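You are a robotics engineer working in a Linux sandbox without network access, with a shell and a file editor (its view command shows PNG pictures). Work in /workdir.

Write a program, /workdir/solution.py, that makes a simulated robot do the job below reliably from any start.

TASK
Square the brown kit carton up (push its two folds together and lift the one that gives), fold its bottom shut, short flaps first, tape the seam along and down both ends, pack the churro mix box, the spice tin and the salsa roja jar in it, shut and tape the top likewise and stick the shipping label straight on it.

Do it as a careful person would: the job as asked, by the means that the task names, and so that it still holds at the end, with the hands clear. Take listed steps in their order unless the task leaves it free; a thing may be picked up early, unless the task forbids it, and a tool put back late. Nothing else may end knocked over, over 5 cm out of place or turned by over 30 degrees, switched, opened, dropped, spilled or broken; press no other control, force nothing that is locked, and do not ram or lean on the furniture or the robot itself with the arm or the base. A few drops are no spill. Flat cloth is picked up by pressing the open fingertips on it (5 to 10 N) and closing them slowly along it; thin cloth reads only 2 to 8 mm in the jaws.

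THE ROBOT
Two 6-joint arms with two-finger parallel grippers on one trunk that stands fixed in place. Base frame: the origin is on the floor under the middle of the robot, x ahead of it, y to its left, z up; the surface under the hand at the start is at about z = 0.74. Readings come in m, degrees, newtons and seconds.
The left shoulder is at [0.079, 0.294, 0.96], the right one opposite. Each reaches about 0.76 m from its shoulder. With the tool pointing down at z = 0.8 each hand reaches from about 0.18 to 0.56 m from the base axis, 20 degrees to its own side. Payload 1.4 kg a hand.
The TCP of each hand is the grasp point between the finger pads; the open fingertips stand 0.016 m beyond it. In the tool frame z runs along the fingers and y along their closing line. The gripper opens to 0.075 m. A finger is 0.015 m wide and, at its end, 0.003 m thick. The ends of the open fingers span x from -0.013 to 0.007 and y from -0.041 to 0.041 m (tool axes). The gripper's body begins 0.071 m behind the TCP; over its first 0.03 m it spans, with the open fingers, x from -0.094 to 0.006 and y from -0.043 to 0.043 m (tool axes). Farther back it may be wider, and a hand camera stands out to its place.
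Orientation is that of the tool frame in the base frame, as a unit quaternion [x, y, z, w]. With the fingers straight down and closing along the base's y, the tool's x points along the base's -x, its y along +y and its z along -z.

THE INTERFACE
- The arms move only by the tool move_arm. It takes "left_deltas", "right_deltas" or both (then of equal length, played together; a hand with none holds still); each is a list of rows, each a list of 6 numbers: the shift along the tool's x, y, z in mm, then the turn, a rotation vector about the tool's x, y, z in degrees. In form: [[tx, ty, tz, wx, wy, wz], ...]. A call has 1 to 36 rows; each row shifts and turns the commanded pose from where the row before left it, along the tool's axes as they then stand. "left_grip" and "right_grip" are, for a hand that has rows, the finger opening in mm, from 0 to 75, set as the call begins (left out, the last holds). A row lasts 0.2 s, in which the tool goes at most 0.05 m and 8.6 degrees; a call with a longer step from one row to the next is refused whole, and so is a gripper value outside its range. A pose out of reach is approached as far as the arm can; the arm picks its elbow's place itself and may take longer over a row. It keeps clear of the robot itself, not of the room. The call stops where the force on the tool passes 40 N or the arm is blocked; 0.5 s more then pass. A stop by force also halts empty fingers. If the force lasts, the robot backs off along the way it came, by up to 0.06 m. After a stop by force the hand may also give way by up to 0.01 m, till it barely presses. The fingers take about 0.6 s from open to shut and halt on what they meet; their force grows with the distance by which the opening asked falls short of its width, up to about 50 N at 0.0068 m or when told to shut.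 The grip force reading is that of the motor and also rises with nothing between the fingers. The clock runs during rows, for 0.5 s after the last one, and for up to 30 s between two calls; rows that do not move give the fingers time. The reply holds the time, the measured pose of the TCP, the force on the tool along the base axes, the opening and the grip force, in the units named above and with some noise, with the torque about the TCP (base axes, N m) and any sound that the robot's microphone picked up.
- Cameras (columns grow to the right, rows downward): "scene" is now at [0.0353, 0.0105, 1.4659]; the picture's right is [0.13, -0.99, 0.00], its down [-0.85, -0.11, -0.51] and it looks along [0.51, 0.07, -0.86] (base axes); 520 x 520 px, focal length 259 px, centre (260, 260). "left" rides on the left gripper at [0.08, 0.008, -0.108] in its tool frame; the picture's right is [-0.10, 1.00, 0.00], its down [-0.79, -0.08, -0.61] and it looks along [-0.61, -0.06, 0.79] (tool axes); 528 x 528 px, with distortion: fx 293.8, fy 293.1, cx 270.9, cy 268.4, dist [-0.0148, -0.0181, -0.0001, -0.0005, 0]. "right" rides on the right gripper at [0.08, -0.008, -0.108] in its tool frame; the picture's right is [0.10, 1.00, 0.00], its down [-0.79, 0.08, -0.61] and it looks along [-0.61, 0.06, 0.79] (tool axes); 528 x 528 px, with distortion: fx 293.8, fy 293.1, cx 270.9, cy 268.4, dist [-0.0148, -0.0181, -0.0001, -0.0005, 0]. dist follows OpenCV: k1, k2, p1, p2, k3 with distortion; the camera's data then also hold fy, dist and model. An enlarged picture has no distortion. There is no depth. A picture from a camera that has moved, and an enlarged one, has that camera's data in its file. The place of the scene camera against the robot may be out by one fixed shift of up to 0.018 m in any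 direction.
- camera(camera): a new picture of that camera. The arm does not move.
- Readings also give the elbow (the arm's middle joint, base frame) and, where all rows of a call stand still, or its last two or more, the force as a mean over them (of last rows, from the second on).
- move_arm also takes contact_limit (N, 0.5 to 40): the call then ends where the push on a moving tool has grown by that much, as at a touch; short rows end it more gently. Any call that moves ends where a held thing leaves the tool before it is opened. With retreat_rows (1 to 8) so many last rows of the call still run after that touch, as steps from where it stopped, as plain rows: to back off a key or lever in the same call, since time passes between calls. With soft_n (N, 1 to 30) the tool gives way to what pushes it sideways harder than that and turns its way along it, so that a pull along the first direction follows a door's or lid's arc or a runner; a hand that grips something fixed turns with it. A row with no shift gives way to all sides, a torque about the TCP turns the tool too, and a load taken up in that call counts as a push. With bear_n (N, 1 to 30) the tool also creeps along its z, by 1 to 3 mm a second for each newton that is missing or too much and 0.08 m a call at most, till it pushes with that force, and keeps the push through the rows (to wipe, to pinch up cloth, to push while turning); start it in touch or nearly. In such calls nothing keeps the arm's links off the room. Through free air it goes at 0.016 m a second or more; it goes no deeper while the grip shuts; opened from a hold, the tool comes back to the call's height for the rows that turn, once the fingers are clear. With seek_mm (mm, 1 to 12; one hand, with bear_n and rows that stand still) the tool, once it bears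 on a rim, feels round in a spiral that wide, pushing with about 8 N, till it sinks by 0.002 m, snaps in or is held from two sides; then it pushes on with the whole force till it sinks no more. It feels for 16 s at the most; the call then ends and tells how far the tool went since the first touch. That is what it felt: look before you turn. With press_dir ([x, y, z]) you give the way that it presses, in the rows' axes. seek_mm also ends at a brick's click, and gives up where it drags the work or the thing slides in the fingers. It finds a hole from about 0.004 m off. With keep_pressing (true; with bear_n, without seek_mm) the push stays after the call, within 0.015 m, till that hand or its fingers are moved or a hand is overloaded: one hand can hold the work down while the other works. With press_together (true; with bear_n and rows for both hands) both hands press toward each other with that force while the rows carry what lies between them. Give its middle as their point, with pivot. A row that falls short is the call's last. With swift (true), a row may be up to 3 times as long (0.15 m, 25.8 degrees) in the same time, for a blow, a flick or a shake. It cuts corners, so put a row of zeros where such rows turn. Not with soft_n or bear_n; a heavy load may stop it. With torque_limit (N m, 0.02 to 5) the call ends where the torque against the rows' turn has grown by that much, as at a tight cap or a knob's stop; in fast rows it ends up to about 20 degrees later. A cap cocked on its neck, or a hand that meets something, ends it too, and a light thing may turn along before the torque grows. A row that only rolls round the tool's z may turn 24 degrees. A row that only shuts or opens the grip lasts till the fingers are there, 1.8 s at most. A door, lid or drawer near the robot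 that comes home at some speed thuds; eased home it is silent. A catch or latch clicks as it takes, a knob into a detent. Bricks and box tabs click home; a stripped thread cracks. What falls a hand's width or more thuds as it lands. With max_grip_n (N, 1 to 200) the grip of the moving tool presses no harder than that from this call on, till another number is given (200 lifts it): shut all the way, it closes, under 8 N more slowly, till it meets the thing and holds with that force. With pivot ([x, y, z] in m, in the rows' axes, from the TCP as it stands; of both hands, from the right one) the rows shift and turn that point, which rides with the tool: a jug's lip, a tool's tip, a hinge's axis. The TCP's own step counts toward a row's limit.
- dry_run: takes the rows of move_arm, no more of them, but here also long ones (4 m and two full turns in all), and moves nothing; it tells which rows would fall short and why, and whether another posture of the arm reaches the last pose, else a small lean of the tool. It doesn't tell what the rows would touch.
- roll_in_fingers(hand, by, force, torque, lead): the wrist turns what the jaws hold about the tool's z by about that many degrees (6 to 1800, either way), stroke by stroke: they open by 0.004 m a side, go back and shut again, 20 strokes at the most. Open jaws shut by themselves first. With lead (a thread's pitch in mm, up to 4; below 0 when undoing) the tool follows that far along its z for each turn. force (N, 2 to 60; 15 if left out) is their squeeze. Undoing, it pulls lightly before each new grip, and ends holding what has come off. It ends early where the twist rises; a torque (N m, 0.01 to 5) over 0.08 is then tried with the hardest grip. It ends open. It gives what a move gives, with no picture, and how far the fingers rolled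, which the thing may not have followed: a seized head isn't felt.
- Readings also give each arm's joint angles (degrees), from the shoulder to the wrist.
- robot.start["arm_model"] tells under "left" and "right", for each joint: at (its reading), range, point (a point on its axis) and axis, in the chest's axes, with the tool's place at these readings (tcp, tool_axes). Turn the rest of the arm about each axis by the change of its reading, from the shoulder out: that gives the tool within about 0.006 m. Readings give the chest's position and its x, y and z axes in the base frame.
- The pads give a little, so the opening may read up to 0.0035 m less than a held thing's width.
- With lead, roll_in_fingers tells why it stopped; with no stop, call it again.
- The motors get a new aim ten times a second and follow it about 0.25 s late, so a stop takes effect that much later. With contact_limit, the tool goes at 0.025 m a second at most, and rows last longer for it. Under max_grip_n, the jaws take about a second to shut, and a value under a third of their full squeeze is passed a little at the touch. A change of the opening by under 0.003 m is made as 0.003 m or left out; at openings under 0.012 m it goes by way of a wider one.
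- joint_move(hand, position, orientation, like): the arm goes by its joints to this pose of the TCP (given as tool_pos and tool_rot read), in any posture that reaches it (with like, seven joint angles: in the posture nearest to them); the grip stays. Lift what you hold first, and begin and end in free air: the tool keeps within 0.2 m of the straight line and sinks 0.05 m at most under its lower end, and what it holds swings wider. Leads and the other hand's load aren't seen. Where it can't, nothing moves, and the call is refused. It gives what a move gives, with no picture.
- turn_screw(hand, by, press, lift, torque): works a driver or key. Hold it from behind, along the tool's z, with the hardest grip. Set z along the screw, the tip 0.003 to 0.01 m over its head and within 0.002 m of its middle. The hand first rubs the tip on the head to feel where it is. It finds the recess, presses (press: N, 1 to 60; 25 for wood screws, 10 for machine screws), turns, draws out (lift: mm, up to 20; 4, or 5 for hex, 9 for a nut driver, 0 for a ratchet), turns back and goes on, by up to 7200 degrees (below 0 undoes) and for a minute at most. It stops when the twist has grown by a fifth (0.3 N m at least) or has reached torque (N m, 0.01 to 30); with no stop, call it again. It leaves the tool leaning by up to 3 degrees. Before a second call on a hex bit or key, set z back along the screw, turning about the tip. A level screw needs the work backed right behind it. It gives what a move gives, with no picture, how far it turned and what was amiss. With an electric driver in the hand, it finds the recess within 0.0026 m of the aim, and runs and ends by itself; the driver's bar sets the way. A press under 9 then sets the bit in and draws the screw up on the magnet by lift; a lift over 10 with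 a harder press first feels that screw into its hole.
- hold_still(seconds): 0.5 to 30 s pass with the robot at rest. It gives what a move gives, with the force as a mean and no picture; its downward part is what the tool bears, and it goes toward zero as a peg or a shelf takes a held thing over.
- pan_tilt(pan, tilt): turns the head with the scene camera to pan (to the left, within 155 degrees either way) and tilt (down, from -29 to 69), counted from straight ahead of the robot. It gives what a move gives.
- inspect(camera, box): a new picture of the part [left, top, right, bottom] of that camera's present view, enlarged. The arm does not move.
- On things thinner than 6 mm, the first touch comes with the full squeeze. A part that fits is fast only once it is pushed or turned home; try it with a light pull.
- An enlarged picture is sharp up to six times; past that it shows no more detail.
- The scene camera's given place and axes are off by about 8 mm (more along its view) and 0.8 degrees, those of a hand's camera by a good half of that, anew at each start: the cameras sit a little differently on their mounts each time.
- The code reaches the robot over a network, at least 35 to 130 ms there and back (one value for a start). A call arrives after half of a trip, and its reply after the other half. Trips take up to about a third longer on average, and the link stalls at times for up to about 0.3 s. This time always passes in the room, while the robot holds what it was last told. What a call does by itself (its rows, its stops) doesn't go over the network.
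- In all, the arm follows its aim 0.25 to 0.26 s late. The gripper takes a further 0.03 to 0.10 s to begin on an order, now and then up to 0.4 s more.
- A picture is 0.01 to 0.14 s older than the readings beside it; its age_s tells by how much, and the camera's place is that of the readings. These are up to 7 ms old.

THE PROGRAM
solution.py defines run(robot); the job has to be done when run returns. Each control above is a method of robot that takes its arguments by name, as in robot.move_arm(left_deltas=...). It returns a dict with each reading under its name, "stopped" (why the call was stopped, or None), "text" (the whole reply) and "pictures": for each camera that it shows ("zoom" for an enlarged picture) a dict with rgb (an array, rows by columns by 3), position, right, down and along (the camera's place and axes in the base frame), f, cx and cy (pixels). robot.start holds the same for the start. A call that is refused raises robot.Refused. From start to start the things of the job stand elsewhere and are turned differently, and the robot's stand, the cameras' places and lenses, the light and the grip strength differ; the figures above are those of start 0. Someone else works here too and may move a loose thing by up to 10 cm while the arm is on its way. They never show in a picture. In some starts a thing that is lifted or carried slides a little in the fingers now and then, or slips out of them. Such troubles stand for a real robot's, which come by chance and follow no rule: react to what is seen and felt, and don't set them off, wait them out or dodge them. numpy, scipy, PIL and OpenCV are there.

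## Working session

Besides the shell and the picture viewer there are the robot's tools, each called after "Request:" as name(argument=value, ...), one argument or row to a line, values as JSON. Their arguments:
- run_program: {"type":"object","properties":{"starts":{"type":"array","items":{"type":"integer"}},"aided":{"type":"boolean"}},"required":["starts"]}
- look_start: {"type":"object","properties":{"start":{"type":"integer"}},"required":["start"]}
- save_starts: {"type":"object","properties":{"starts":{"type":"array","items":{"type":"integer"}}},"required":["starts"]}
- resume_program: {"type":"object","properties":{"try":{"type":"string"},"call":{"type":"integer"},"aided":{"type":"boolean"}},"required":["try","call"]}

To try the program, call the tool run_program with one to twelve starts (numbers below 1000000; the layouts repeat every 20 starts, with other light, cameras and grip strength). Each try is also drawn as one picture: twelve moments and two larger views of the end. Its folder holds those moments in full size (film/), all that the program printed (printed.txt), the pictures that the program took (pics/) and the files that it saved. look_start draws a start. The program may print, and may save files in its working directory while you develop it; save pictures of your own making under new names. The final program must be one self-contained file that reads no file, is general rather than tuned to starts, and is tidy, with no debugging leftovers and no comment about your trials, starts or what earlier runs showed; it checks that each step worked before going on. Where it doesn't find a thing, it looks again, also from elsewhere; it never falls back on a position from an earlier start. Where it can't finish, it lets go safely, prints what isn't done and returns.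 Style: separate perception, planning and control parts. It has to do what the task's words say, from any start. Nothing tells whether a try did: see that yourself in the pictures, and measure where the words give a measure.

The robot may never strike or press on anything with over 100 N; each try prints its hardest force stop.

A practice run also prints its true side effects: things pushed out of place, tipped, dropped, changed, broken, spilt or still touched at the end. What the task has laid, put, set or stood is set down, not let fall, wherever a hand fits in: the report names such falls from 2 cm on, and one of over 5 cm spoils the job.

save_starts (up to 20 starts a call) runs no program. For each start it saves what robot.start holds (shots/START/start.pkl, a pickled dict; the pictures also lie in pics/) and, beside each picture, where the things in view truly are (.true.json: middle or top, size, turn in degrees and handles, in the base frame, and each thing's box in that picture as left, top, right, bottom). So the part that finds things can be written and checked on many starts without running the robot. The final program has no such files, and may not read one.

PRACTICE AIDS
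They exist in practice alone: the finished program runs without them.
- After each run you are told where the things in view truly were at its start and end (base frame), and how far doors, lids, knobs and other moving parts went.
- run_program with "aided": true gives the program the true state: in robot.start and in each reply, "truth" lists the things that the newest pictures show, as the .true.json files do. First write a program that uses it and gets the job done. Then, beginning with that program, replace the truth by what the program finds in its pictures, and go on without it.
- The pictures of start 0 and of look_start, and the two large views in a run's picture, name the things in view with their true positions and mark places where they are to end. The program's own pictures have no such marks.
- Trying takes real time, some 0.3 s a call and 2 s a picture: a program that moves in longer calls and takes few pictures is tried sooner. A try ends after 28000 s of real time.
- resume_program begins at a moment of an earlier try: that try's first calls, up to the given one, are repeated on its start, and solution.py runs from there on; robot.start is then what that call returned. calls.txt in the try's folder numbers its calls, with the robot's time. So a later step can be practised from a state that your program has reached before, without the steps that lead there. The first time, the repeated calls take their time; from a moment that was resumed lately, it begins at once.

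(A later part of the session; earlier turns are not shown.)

```bash
cd /workdir && ls && wc -l src/*.py
```

```text
build.sh
dev
dry.py
lg
lib
m.png
m2.png
mk.sh
mont.py
pics
runs
shots
solution.py
src
start0
t0.py
tr
  118 src/00_geometry.py
  115 src/10_arm.py
  113 src/20_things.py
  252 src/30_vision.py
  107 src/35_find.py
  114 src/40_calibration.py
  170 src/50_room.py
  113 src/52_handling.py
  287 src/54_carton.py
  238 src/60_rig.py
  132 src/70_bench.py
   60 src/75_roller.py
  175 src/80_job.py
 1994 total
```

```bash
cd /workdir && cat src/00_geometry.py src/10_arm.py src/20_things.py
```

```text
"""Sets up, packs, tapes and labels the kit carton with two arms.

Lengths are in metres, angles in degrees, poses are 4 x 4 matrices in the base frame.
"""
import heapq
import itertools

import cv2
import numpy as np
from scipy.optimize import least_squares
from scipy.spatial.transform import Rotation

# ======================================================================================
# Geometry
# ======================================================================================

X, Y, Z = np.eye(3)
CORNERS = np.array(list(itertools.product((-1., 1.), repeat=3)))


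class Failure(Exception):
    """A step could not be planned or did not work."""


def unit(v):
    v = np.asarray(v, float)
    return v / np.linalg.norm(v, axis=-1, keepdims=True)


def cos(angle):
    return np.cos(np.radians(angle))


def sin(angle):
    return np.sin(np.radians(angle))


def wrap(angle, period=360):
    return (angle + period / 2) % period - period / 2


def heading(angle):
    return np.array([cos(angle), sin(angle), 0.])


def azimuth(v):
    return np.degrees(np.arctan2(v[1], v[0]))


def turn(vector):
    """Rotation matrix of a rotation vector."""
    return cv2.Rodrigues(np.radians(np.asarray(vector, float)))[0]


def rot(axis, angle):
    return turn(unit(axis) * angle)


def rotation_vector(R):
    return np.degrees(Rotation.from_matrix(R).as_rotvec())


def frame(z, x):
    """Axes with the given z, and x as near to the given one as can be."""
    z = unit(z)
    x = unit(x - z * (x @ z))
    return np.c_[x, np.cross(z, x), z]


def pose(p, R=np.eye(3)):
    T = np.eye(4)
    T[:3, :3], T[:3, 3] = R, p
    return T


def planar(x, y, yaw, z):
    return pose([x, y, z], rot(Z, yaw))


def inv(T):
    return pose(-T[:3, :3].T @ T[:3, 3], T[:3, :3].T)


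def apply(T, points):
    return np.asarray(points, float) @ T[:3, :3].T + T[:3, 3]


def shifted(T, d):
    return pose(T[:3, 3] + d, T[:3, :3])


def backed(T, distance):
    """A tool pose drawn back along its fingers."""
    return shifted(T, -distance * T[:3, 2])


def about(point, axis, angle):
    R = rot(axis, angle)
    return pose(point - R @ point, R)


def placed(R, local, point):
    """The pose with axes R that has its own point `local` at `point`."""
    return pose(point - R @ local, R)


def between(A, B, t):
    R = A[:3, :3] @ turn(t * rotation_vector(A[:3, :3].T @ B[:3, :3]))
    return pose(A[:3, 3] * (1 - t) + B[:3, 3] * t, R)


def gap(A, B):
    """Distance and angle between two poses."""
    return np.linalg.norm(A[:3, 3] - B[:3, 3]), np.linalg.norm(rotation_vector(A[:3, :3].T @ B[:3, :3]))


def apply_all(poses, point):
    return poses[..., :3, :3] @ point + poses[..., :3, 3]


# ======================================================================================
# The arms: kinematics and shape
# ======================================================================================

HANDS = LEFT, RIGHT = "left", "right"
SIDE = {LEFT: 1, RIGHT: -1}
OTHER = {LEFT: RIGHT, RIGHT: LEFT}
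LIMITS = np.array([[-148, 173], [-88, 118], [2, 175], [-88, 88], [2, 178], [-118, 118.]])
STIFFNESS = np.array([80, 80, 80, 10, 10, 10.])  # of the joints, N m / rad
UPPER_ARM, FOREARM, FOREARM_RISE, WRIST, HAND, HAND_OFFSET = .264, .245, .06, .074, .1663, .044
OPEN = .075


def chain(hand, q):
    """Tool pose, joint places and joint axes for joint angles of shape (..., 6)."""
    s = SIDE[hand]
    q1, q2, q3, q4, q5, q6 = np.moveaxis(np.radians(q), -1, 0)[..., None]
    out = np.cos(q1) * X - s * np.sin(q1) * Y
    across = np.cos(q1) * Y + s * np.sin(q1) * X
    base = np.array([.06, .3 * s, .96]) + 0 * out
    shoulder = base + .02 * out
    elbow = shoulder + UPPER_ARM * (np.sin(q2) * out + np.cos(q2) * Z)
    c, d = np.sin(q2 + q3), -np.cos(q2 + q3)
    cuff = elbow + FOREARM * (c * out - d * Z) + FOREARM_RISE * (d * out + c * Z)
    c, d = np.sin(q2 + q3 + q4), -np.cos(q2 + q3 + q4)
    ahead, under = c * out - d * Z, -d * out - c * Z
    wrist = cuff + WRIST * ahead
    z = ahead * np.sin(q5) - s * across * np.cos(q5)
    x = under * np.cos(q6) - s * np.cross(z, under) * np.sin(q6)
    T = np.zeros(out.shape[:-1] + (4, 4))
    T[..., :3, :] = np.stack([x, np.cross(z, x), z, wrist + HAND * z + HAND_OFFSET * x], -1)
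    T[..., 3, 3] = 1
    places = np.stack([base, shoulder, elbow, cuff, wrist, wrist], -2)
    axes = np.stack([-s * Z + 0 * out, across, across, across, -s * under, -s * z], -2)
    return T, places, axes


def forward(hand, q):
    return chain(hand, q)[0]


def inverse(hand, T):
    """Joint angles for tool poses (..., 4, 4) and their margin to the limits (negative: out of reach)."""
    s = SIDE[hand]
    T = np.asarray(T)
    x, z = T[..., :3, 0], T[..., :3, 2]
    w = T[..., :3, 3] - HAND * z - HAND_OFFSET * x - [.06, .3 * s, .96]
    out = unit(w * [1, 1, 0])
    across = np.cross(Z, out)
    pitch = np.arctan2(-z[..., 2], (z * out).sum(-1))
    pitch = np.where(pitch < -1.75, pitch + 2 * np.pi, pitch)
    r = (w * out).sum(-1) - .02 - WRIST * np.cos(pitch)
    h = w[..., 2] + WRIST * np.sin(pitch)
    a, b, d = UPPER_ARM, np.hypot(FOREARM, FOREARM_RISE), np.hypot(r, h)
    bend = np.arccos(np.clip((d * d - a * a - b * b) / (2 * a * b), -1, 1))
    q2 = np.arctan2(r, h) - np.arctan2(b * np.sin(bend), a + b * np.cos(bend))
    q3 = bend + np.arctan2(FOREARM_RISE, FOREARM)
    under = -np.sin(pitch)[..., None] * out - np.cos(pitch)[..., None] * Z
    q = np.degrees(np.stack([
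        -s * np.arctan2(out[..., 1], out[..., 0]), q2, q3, pitch - q2 - q3 + np.pi / 2,
        np.pi / 2 + s * np.arcsin(np.clip((z * across).sum(-1), -1, 1)),
        -s * np.arctan2((x * np.cross(z, under)).sum(-1), (x * under).sum(-1))], -1))
    margin = np.minimum(q - LIMITS[:, 0], LIMITS[:, 1] - q).min(-1)
    return q, np.minimum(margin, np.degrees(bend) - 12 - 1000 * np.maximum(d - a - b, 0))


def jacobian(hand, q, local):
    """How a point of the tool moves with the joints (3 x 6, per radian)."""
    T, places, axes = chain(hand, q)
    return np.cross(axes, apply(T, local) - places).T


def give(hand, q, local, force):
    """The angles by which the soft joints yield when a point of the tool exerts a force."""
    return np.degrees(jacobian(hand, q, local).T @ force / STIFFNESS)


def compliance(hand, q, local):
    """How far a point of the tool gives way to a force (3 x 3, m / N)."""
    J = jacobian(hand, q, local)
    return J / STIFFNESS @ J.T


def fingertip(width=0., finger=0):
    """The end of one finger (1 or -1), or the middle between both (0), in the tool frame."""
    return np.array([-.002, finger * (width / 2 + .0015), .016])


def finger_edges(width):
    """Points along the edges of both fingers, in the tool frame."""
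    return np.array([(x, f * (width / 2 + y), .016 - back) for back in np.arange(0, .066, .002) for f in (-1, 1)
                     for x in (.005, -.008 - 1.3 * back) for y in (0, .003 + .3 * back)])


def hand_balls(width):
    """The hand as balls (x, y, z, radius) in the tool frame."""
    slices = [(.013, .003, (.002, -.005)), (.002, .005, (0, -.01, -.021)),
              (-.012, .007, (-.002, -.014, -.026, -.037)), (-.028, .0105, (-.005, -.022, -.039, -.055)),
              (-.048, .015, (-.01, -.033, -.056, -.079))]
    balls = [(x, f * (width / 2 + r - .001), z, r) for z, r, xs in slices for x in xs for f in (-1, 1)]
    balls += [(x, y, -.085, .021) for x in (-.075, -.044, -.013) for y in (-.024, .024)]
    balls += [(-.044, 0, z, .035) for z in (-.12, -.145, -.17)]
    return np.array(balls + [(.08, 0, -.115, .019)] + [(x, 0, -.12, .011) for x in (.01, .031, .052)])


def arm_balls(hand, q, tool_balls):
    """Middles (..., n, 3) and radii (n) of the balls of an arm and of what rides on its tool."""
    T, places, axes = chain(hand, q)
    riding = np.einsum("...ij,nj->...ni", T[..., :3, :3], tool_balls[:, :3]) + T[..., None, :3, 3]
    links = [(1, t) for t in (0, .25, .5, .75)] + [(2, t) for t in (0, .2, .4, .6, .8)] + [(3, 0), (3, .5)]
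    fixed = np.stack([places[..., k, :] * (1 - t) + places[..., k + 1, :] * t for k, t in links], -2)
    motor = np.stack([places[..., 4, :] + SIDE[hand] * out * axes[..., 4, :] for out in (.04, .072)], -2)
    return np.concatenate([riding, fixed, motor], -2), np.r_[tool_balls[:, 3], [.05] * 9, .042, .04, .038, .038]


# ======================================================================================
# The things of the job
# ======================================================================================

TABLE = .74

# Carton frame: origin in the middle, x along the seam, y toward the top flaps, z toward the back wall.
LENGTH, BREADTH, BOARD, FLAP = .22, .15, .0037, .075
LONG_HINGE, SHORT_HINGE = .0507, .047
END = LENGTH / 2 + BOARD
FLANK = BREADTH / 2 + BOARD
LID = LONG_HINGE + BOARD
WALLS = "front", "right", "back", "left"


def carton_panels(corner=90., folds=None):
    """Outer faces (n, 4, 3) of the four walls, then the flaps; folds maps (end, wall) to a flap's angle."""
    slant = BREADTH / 2 * np.array([cos(corner), 0, sin(corner)])
    posts = [-LENGTH / 2 * X - slant, LENGTH / 2 * X - slant, LENGTH / 2 * X + slant, -LENGTH / 2 * X + slant]
    walls, flaps = [], []
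    for k, wall in enumerate(WALLS):
        along = unit(posts[(k + 1) % 4] - posts[k])
        out = np.cross(Y, along)
        a, b = posts[k], posts[(k + 1) % 4]
        hinge = (SHORT_HINGE if k % 2 else LONG_HINGE) * Y
        walls.append(np.array([a - hinge, b - hinge, b + hinge, a + hinge]) + BOARD * out)
        a, b = a + .0035 * along, b - .0035 * along
        for end in (-1, 1):
            angle = (folds or {}).get((end, wall), 0)
            reach = FLAP * (end * Y * cos(angle) - out * sin(angle))
            face = BOARD * (out * cos(angle) + end * Y * sin(angle))
            flaps.append(np.array([a, b, b + reach, a + reach]) + end * hinge + face)
    return np.array(walls + flaps)


FLAT = 2.  # the corner angle of the carton as it is delivered
LYING, ON_FLAPS, ON_BOTTOM = "lying", "on its open flaps", "on its shut bottom"
SHORT, LONG = ("left", "right"), ("front", "back")


class Carton:
    """The carton on the table. Lying, its place is that of its front wall; standing, end 1 is whichever is up."""

    def __init__(self, place, stance=LYING, corner=90., short=0., long=0.):
        self.place, self.stance, self.corner = np.array(place, float), stance, corner
        self.short, self.long = np.broadcast_to(short, 2), np.broadcast_to(long, 2)
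        self.ground = planar(*place, TABLE)  # x along the seam, to the robot's right
        if stance == LYING:
            self.T = self.ground @ pose(BOARD * Z + BREADTH / 2 * np.array([cos(corner), 0, sin(corner)]))
        else:
            self.T = self.ground @ pose((LID if stance == ON_BOTTOM else LONG_HINGE + FLAP) * Z, rot(X, 90))
        self.lid = planar(*place, self.T[2, 3] + LONG_HINGE)

    def but(self, **changes):
        state = dict(place=self.place, stance=self.stance, corner=self.corner, short=self.short, long=self.long)
        return Carton(**{**state, **changes})

    def faces(self):
        folds = {(1, wall): angle for wall, angle in zip(SHORT + LONG, (*self.short, *self.long))}
        folds.update({(-1, wall): 90 * (self.stance == ON_BOTTOM) for wall in WALLS})
        return apply(self.T, carton_panels(self.corner, folds))


def block(size, middle=(0, 0, 0)):
    """The faces of a box."""
    faces = [(0, 1, 3, 2), (4, 5, 7, 6), (0, 1, 5, 4), (2, 3, 7, 6), (0, 2, 6, 4), (1, 3, 7, 5)]
    return (CORNERS * size / 2 + middle)[np.array(faces)]


def drum(radius, height, middle=(0, 0, 0), sides=16):
    """An upright cylinder made of rectangles."""
    rim = np.array([radius * heading(360 * k / sides) for k in range(sides)]) + middle
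    a, b, up = rim, np.roll(rim, -1, 0), height / 2 * Z
    lid = np.stack([a, b, np.roll(a, sides // 2, 0), np.roll(b, sides // 2, 0)], 1)[:sides // 2] + up
    return np.concatenate([np.stack([a - up, b - up, b + up, a + up], 1), lid])


BOX, TIN, JAR, GUN, LABEL, LEAFLET = "churro mix box", "spice tin", "salsa roja jar", "tape gun", "label", "leaflet"
GOODS = {BOX: np.array([.105, .052, .038]), TIN: np.array([.08, .05, .032]), JAR: np.array([.054, .054, .041])}

# Gun frame: origin in the middle of the handle, x toward the roller, y toward the roll's side.
ROLLER, ROLLER_RADIUS = np.array([.235, -.035, 0]), .012
ROLL, ROLL_RADIUS = np.array([.132, .026, 0]), .055
HUB, HUB_RADIUS = ROLL + .025 * Z, .036  # the red disc in the roll

# Label frame: y along the long side; the end at -y overhangs the feeder.
LABEL_SIZE = np.array([.076, .114, 0])
FEEDER_SIZE, FEEDER_MIDDLE = np.array([.12, .118, .075]), np.array([0, .026, -.0375])

LEAFLET_SIZE, LEAFLET_LEAN = (.42, .3), 15

# What each thing looks like (faces in its own frame), and the height of that frame when it rests.
SHAPES = {
    BOX: (block(GOODS[BOX] - .0015), TABLE + .019),
    TIN: (block(GOODS[TIN] - [.002, .002, .005]), TABLE + .016),
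    JAR: (drum(.0265, .037, .001 * Z), TABLE + .0205),
    GUN: (np.concatenate([block(np.array([.128, .021, .03]), .007 * X), drum(ROLL_RADIUS, .046, ROLL)]), TABLE + .029),
    LABEL: (block(LABEL_SIZE)[4:5], TABLE + .075),
}


def resting(name, x, y, yaw):
    return planar(x, y, yaw, SHAPES[name][1])


def place_of(T):
    return np.array([T[0, 3], T[1, 3], azimuth(T[:3, 0])])


def gripped_width(name):
    return (.022 if name == GUN else GOODS[name][1]) - .001
```

```bash
cd /workdir && cat src/50_room.py src/52_handling.py
```

```text
# ======================================================================================
# Planning: clearance and routes
# ======================================================================================

NO_BALLS = np.zeros((0, 4))
PEDESTAL = [(pose([0, 0, .9]), np.array([.06, .06, .6])), (pose([.03, .01, 1.5]), np.array([.09, .12, .09]))]


class Aim:
    """A tool pose, with the force that a point of the tool is to exert there."""

    def __init__(self, T, force=(0, 0, 0), at=fingertip()):
        self.T, self.force, self.at = T, np.array(force, float), at

    def toward(self, other, t):
        return Aim(between(self.T, other.T, t), self.force * (1 - t) + other.force * t, other.at)


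def solid(T, size, middle=(0, 0, 0)):
    """An obstacle: a pose and half sizes."""
    return T @ pose(middle), np.asarray(size) / 2


def sheets(faces):
    """Obstacles for boards with these faces."""
    solids = []
    for a, b, c, d in faces:
        axes = frame(np.cross(b - a, d - a), b - a)
        solids.append(solid(pose((a + c) / 2, axes), [np.linalg.norm(b - a), np.linalg.norm(d - a), BOARD]))
    return solids


UNKNOWN = [solid(pose([.7, -.1, TABLE]), [1.1, 2.2, .16]), solid(pose([.9, -.2, TABLE]), [.5, 1., .62])]


def leaflet_solids(place):
    foot = planar(*place, TABLE) @ pose([0, 0, 0], rot(X, -LEAFLET_LEAN))
    return [solid(foot, [LEAFLET_SIZE[0], .06, LEAFLET_SIZE[1]], [0, .03, LEAFLET_SIZE[1] / 2])]


def thing_solids(name, T):
    if name == GUN:
        return [solid(T, [.12, .022, .034]), solid(T, [.1, .1, .058], ROLL), solid(T, [.075, .06, .058], [.21, -.02, 0]),
                solid(T, [.07, .05, .01], [.06, .02, -.024])]
    if name == LABEL:
        return [solid(T, LABEL_SIZE + [0, 0, .004])]
    return [solid(T, GOODS[name])]


def thing_balls(name, T):
    """A thing as balls, in the frame in which it has the pose T."""
    if name == GUN:
        balls = [(x, 0, 0, .017) for x in (-.045, -.015, .015, .045)]
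        balls += [(*(ROLL + .03 * heading(a)), .028) for a in range(0, 360, 45)]
        balls += [(*(p + z * Z), .012) for p in (ROLLER, (.215, -.01, 0), (.195, -.02, 0)) for z in (-.017, 0, .017)]
    else:
        size = LABEL_SIZE + .004 if name == LABEL else GOODS[name]
        radius = size.min() / 2
        balls = [(*((size / 2 - radius) * [x, y, 0]), radius) for x in (-1, 0, 1) for y in (-1, 0, 1)]
    balls = np.array(balls)
    return np.c_[apply(T, balls[:, :3]), balls[:, 3]]


def clearance(middles, radii, solids):
    """The least distance between balls (..., n, 3) and obstacles."""
    least = np.full(middles.shape[:-2], 1.)
    for T, half in solids:
        over = np.abs((middles - T[:3, 3]) @ T[:3, :3]) - half
        distance = np.sqrt((np.maximum(over, 0) ** 2).sum(-1)) + np.minimum(over.max(-1), 0)
        least = np.minimum(least, (distance - radii).min(-1))
    return least


def apart(first, second):
    """The least distance between two sets of balls."""
    (a, a_radii), (b, b_radii) = first, second
    square = (a * a).sum(-1)[..., :, None] + (b * b).sum(-1)[..., None, :] - 2 * a @ np.swapaxes(b, -1, -2)
    return (np.sqrt(np.maximum(square, 0)) - a_radii[:, None] - b_radii).min((-1, -2))


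class Room:
    """The obstacles by name."""

    def __init__(self):
        self.solids = {"table": [solid(pose([.7, -.1, TABLE - .058]), [1.1, 2.2, .1])], "robot": PEDESTAL}

    def without(self, *names):
        return [s for name, solids in self.solids.items() if name not in names for s in solids]


def ease(hand, poses, balls, solids):
    """For tool poses (..., 4, 4): the joints' margin and the clearance of the arm."""
    q, margin = inverse(hand, poses)
    clear = np.full(margin.shape, -1.)
    if (margin > 0).any():
        clear[margin > 0] = clearance(*arm_balls(hand, q[margin > 0], balls), solids)
    return margin, clear


def merit(hand, strokes, balls, solids, enough=.02):
    """For strokes (n, steps, 4, 4): positive where all steps are in reach and clear, 1 where they amply are."""
    strokes = np.asarray(strokes)
    result = np.minimum((inverse(hand, strokes)[1].min(-1) - 3) / 12, 1)
    for part in np.array_split(np.flatnonzero(result > 0), 1 + len(result) * strokes.shape[1] // 2000):
        if len(part):
            result[part] = np.minimum(result[part], ease(hand, strokes[part], balls, solids)[1].min(-1) / enough)
    return result


def joint_line(hand, a, b, step=.02):
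    """Joint angles from a to b, so close that no part of the arm jumps farther than the step."""
    travel = np.radians(np.abs(b - a)) @ [.5, .5, .4, .28, .22, .14]
    return np.linspace(a, b, 2 + int(travel / step))


def find_route(hand, start, goal, balls, solids, other):
    """Joint waypoints from start to goal that keep clear of the obstacles and of the other arm's balls."""
    def room(q):
        own = arm_balls(hand, q, balls)
        return np.minimum(clearance(*own, solids), apart(own, other) - .01)

    ends = np.array([start, goal])
    end_room, end_tools = room(ends), forward(hand, ends)

    def passable(q):
        away = np.linalg.norm(forward(hand, q)[:, None, :3, 3] - end_tools[:, :3, 3], axis=-1)
        return room(q) >= np.minimum((end_room - .003 + .15 * away).min(1), .025)

    if passable(joint_line(hand, start, goal)).all():
        return [start, goal]
    random = np.random.default_rng(0)
    near = [shifted(backed(T, back), up * Z) for T in end_tools for back in (0, .05, .1) for up in (0, .05, .11, .2)]
    q, margin = inverse(hand, np.array(near))
    nodes = np.vstack([ends, q[margin > 1], rest_angles(hand)])
    blocked = set()
    for count in (30, 80, 150):
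        mixes = start + (goal - start) * random.uniform(-.1, 1.1, (count, 6)) + random.normal(0, 1, (count, 6)) * [15, 20, 20, 25, 20, 20]
        mixes = np.clip(mixes, LIMITS[:, 0] + 3, LIMITS[:, 1] - 3)
        mixes = mixes[np.abs(inverse(hand, forward(hand, mixes))[0] - mixes).max(1) < .1]
        nodes = np.vstack([nodes, mixes[passable(mixes)]])
        cost = np.linalg.norm((nodes[:, None] - nodes) * [1.5, 1.5, 1.2, .8, .7, .5], axis=-1) + 15
        queue, done = [(cost[0, 1], 0., [0])], set()
        for _ in range(400):
            if not queue:
                break
            _, length, path = heapq.heappop(queue)
            last, leg = path[-1], tuple(path[-2:])
            if last in done or leg in blocked:
                continue
            if len(leg) == 2 and not passable(joint_line(hand, *nodes[list(leg)])).all():
                blocked.add(leg)
                continue
            if last == 1:
                return list(nodes[path])
            done.add(last)
            for k in set(range(len(nodes))) - done:
                heapq.heappush(queue, (length + cost[last, k] + cost[k, 1] * (k != 1), length + cost[last, k], path + [k]))
    raise Failure(f"no clear way for the {hand} arm")


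def rest_pose(hand):
    """Where a hand waits, out of the way and of the cameras' sight."""
    out = heading(55 * SIDE[hand])
    return pose([.06, .3 * SIDE[hand], 1.03] + .27 * out, frame(-Z + .15 * out, -out))


def rest_angles(hand):
    return inverse(hand, rest_pose(hand))[0]


# ======================================================================================
# Planning: looking, picking and placing
# ======================================================================================

EYE, SIGHT = np.array([.08, 0, -.108]), unit([-.27, 0, 1])  # the hand camera and its freest line of sight
APPROACH = .07
WEIGHTS = {BOX: 1.4, TIN: .7, JAR: 1.4, GUN: 4.5, LABEL: 0}
SQUEEZES = {BOX: 12, TIN: 12, JAR: 15, GUN: 200}


def look_poses(hand, target, solids, count, distances=(.32, .45)):
    """Poses on the hand's own side from which it sees the target, with the wrist set most differently."""
    random = np.random.default_rng(0)
    sights = unit(random.normal(0, .5, (1200, 3)) * [1, 1, 0] - Z)
    poses = np.array([placed(frame(sight, heading(random.uniform(0, 360))) @ frame(SIGHT, X).T, EYE,
                             target - random.uniform(*distances) * sight) for sight in sights])
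    poses = poses[SIDE[hand] * (poses[:, 1, 3] - target[1]) > 0]
    poses = poses[merit(hand, poses[:, None], hand_balls(OPEN), solids, .04) > .9]
    if len(poses) < count:
        raise Failure(f"the {hand} hand finds no place to look from")
    wrists = inverse(hand, poses)[0][:, 3:] * [1, 1, .6]
    chosen = [np.linalg.norm(wrists - wrists.mean(0), axis=1).argmin()]
    while len(chosen) < count:
        chosen.append(np.linalg.norm(wrists[:, None] - wrists[chosen], axis=-1).min(1).argmax())
    return poses[sorted(chosen, key=lambda k: wrists[k, 2])]


def gun_grasp(side, lean):
    """A grasp on the gun's handle; side 1 has the hand's camera toward the roller."""
    return pose([.04, 0, -.004], rot(Y, -lean) @ frame(-Z, side * X))


def grasps(name):
    """Tool poses on a thing, in its frame, and how much each is disliked."""
    if name == GUN:
        choices = [(gun_grasp(side, lean), abs(lean) / 150) for side in (-1, 1) for lean in (-20, -10, 0, 10, 20, 30)]
    else:
        height = .023 - GOODS[name][2] / 2
        choices = [(pose(height * Z, frame(-Z, heading(yaw)) @ rot(X, roll) @ rot(Y, lean)), abs(lean) / 150 + abs(roll) / 25)
                   for yaw in range(0, 360, 20 if name == JAR else 180) for roll in ((0,) if name == JAR else (-10, 0, 10))
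                   for lean in (-45, -30, -15, 0, 12, 24)]
    return np.array([grasp for grasp, _ in choices]), np.array([dislike for _, dislike in choices])


def handling(hand, poses, grips, solids):
    """The merit (poses, grips) of taking or leaving a thing at each pose with each grasp."""
    at = (poses[:, None] @ grips).reshape(-1, 4, 4)
    strokes = np.stack([at, at @ pose(-APPROACH * Z), pose(.04 * Z) @ at], 1)
    return merit(hand, strokes, hand_balls(OPEN), solids, .012).reshape(len(poses), len(grips))


def plan_transfer(name, start, goals, costs, solids, hands=HANDS):
    """The best hand, grasp and goal for carrying a thing from start to one of the goals."""
    grips, dislikes = grasps(name)
    best = -np.inf, None
    for hand in hands:
        picks = handling(hand, start[None], grips, solids)[0]
        usable = [k for k in np.argsort(dislikes - picks)[:8] if picks[k] > 0]
        if usable and len(goals):
            merits = np.minimum(handling(hand, goals, grips[usable], solids), picks[usable])
            scores = np.where(merits > 0, merits - dislikes[usable] - costs[:, None], -np.inf)
            goal, grip = np.unravel_index(scores.argmax(), scores.shape)
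            best = max(best, (scores.max(), (hand, grips[usable[grip]], goals[goal])), key=lambda plan: plan[0])
    if best[1] is None:
        raise Failure(f"no way to carry the {name}")
    return best[1]


def free_places(name, near, table, solids, swept, reach=.45):
    """Poses on the table at which a thing is clear of the obstacles and of the swept balls."""
    front, left, right = table
    step = .04 if name == GUN else .02
    grid = np.array([(x, y, yaw) for x in np.arange(front + .03, .66, step) for y in np.arange(right, left, step)
                     for yaw in range(0, 360, 15 if name == GUN else 45) if np.hypot(x - near[0], y - near[1]) < reach])
    poses = np.array([resting(name, *place) for place in grid])
    balls = thing_balls(name, np.eye(4))
    middles, radii = np.einsum("nij,bj->nbi", poses[:, :3, :3], balls[:, :3]) + poses[:, None, :3, 3], balls[:, 3]
    inside = ((middles[..., :2] - radii[:, None] > [front + .015, right + .015]) & (middles[..., 1:2] + radii[:, None] < left - .015))
    keep = inside.all((1, 2))
    keep[keep] = clearance(middles[keep], radii, solids) > .02
    keep[keep] = swept.distance(middles[keep], radii) > .012
    return poses[keep]


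class Swept:
    """The part of the table's plan that low-moving balls pass over."""

    def __init__(self):
        self.free = np.ones(GRID.shape[:2], np.uint8)

    @staticmethod
    def cells(points):
        return np.round((points[..., :2] - GRID[0, 0, :2]) / GRID_STEP).astype(int)

    def add(self, middles, radii, height=.048):
        middles, radii = np.reshape(middles, (-1, 3)), np.broadcast_to(radii, np.shape(middles)[:-1]).ravel()
        low = middles[:, 2] - radii < TABLE + height
        for (i, j), radius in zip(self.cells(middles[low]), radii[low]):
            cv2.circle(self.free, (int(j), int(i)), int(radius / GRID_STEP + .5), 0, -1)

    def add_strokes(self, strokes):
        for hand, poses in strokes.items():
            self.add(*arm_balls(hand, inverse(hand, np.array(poses))[0], hand_balls(.02)))

    def add_faces(self, faces):
        for face in faces:
            cv2.fillConvexPoly(self.free, self.cells(face)[:, ::-1].astype(np.int32), 0)

    def distance(self, middles, radii):
        cells = np.clip(self.cells(middles), 0, np.array(self.free.shape) - 1)
        return (cv2.distanceTransform(self.free, cv2.DIST_L2, 5)[cells[..., 0], cells[..., 1]] * GRID_STEP - radii).min(-1)
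```

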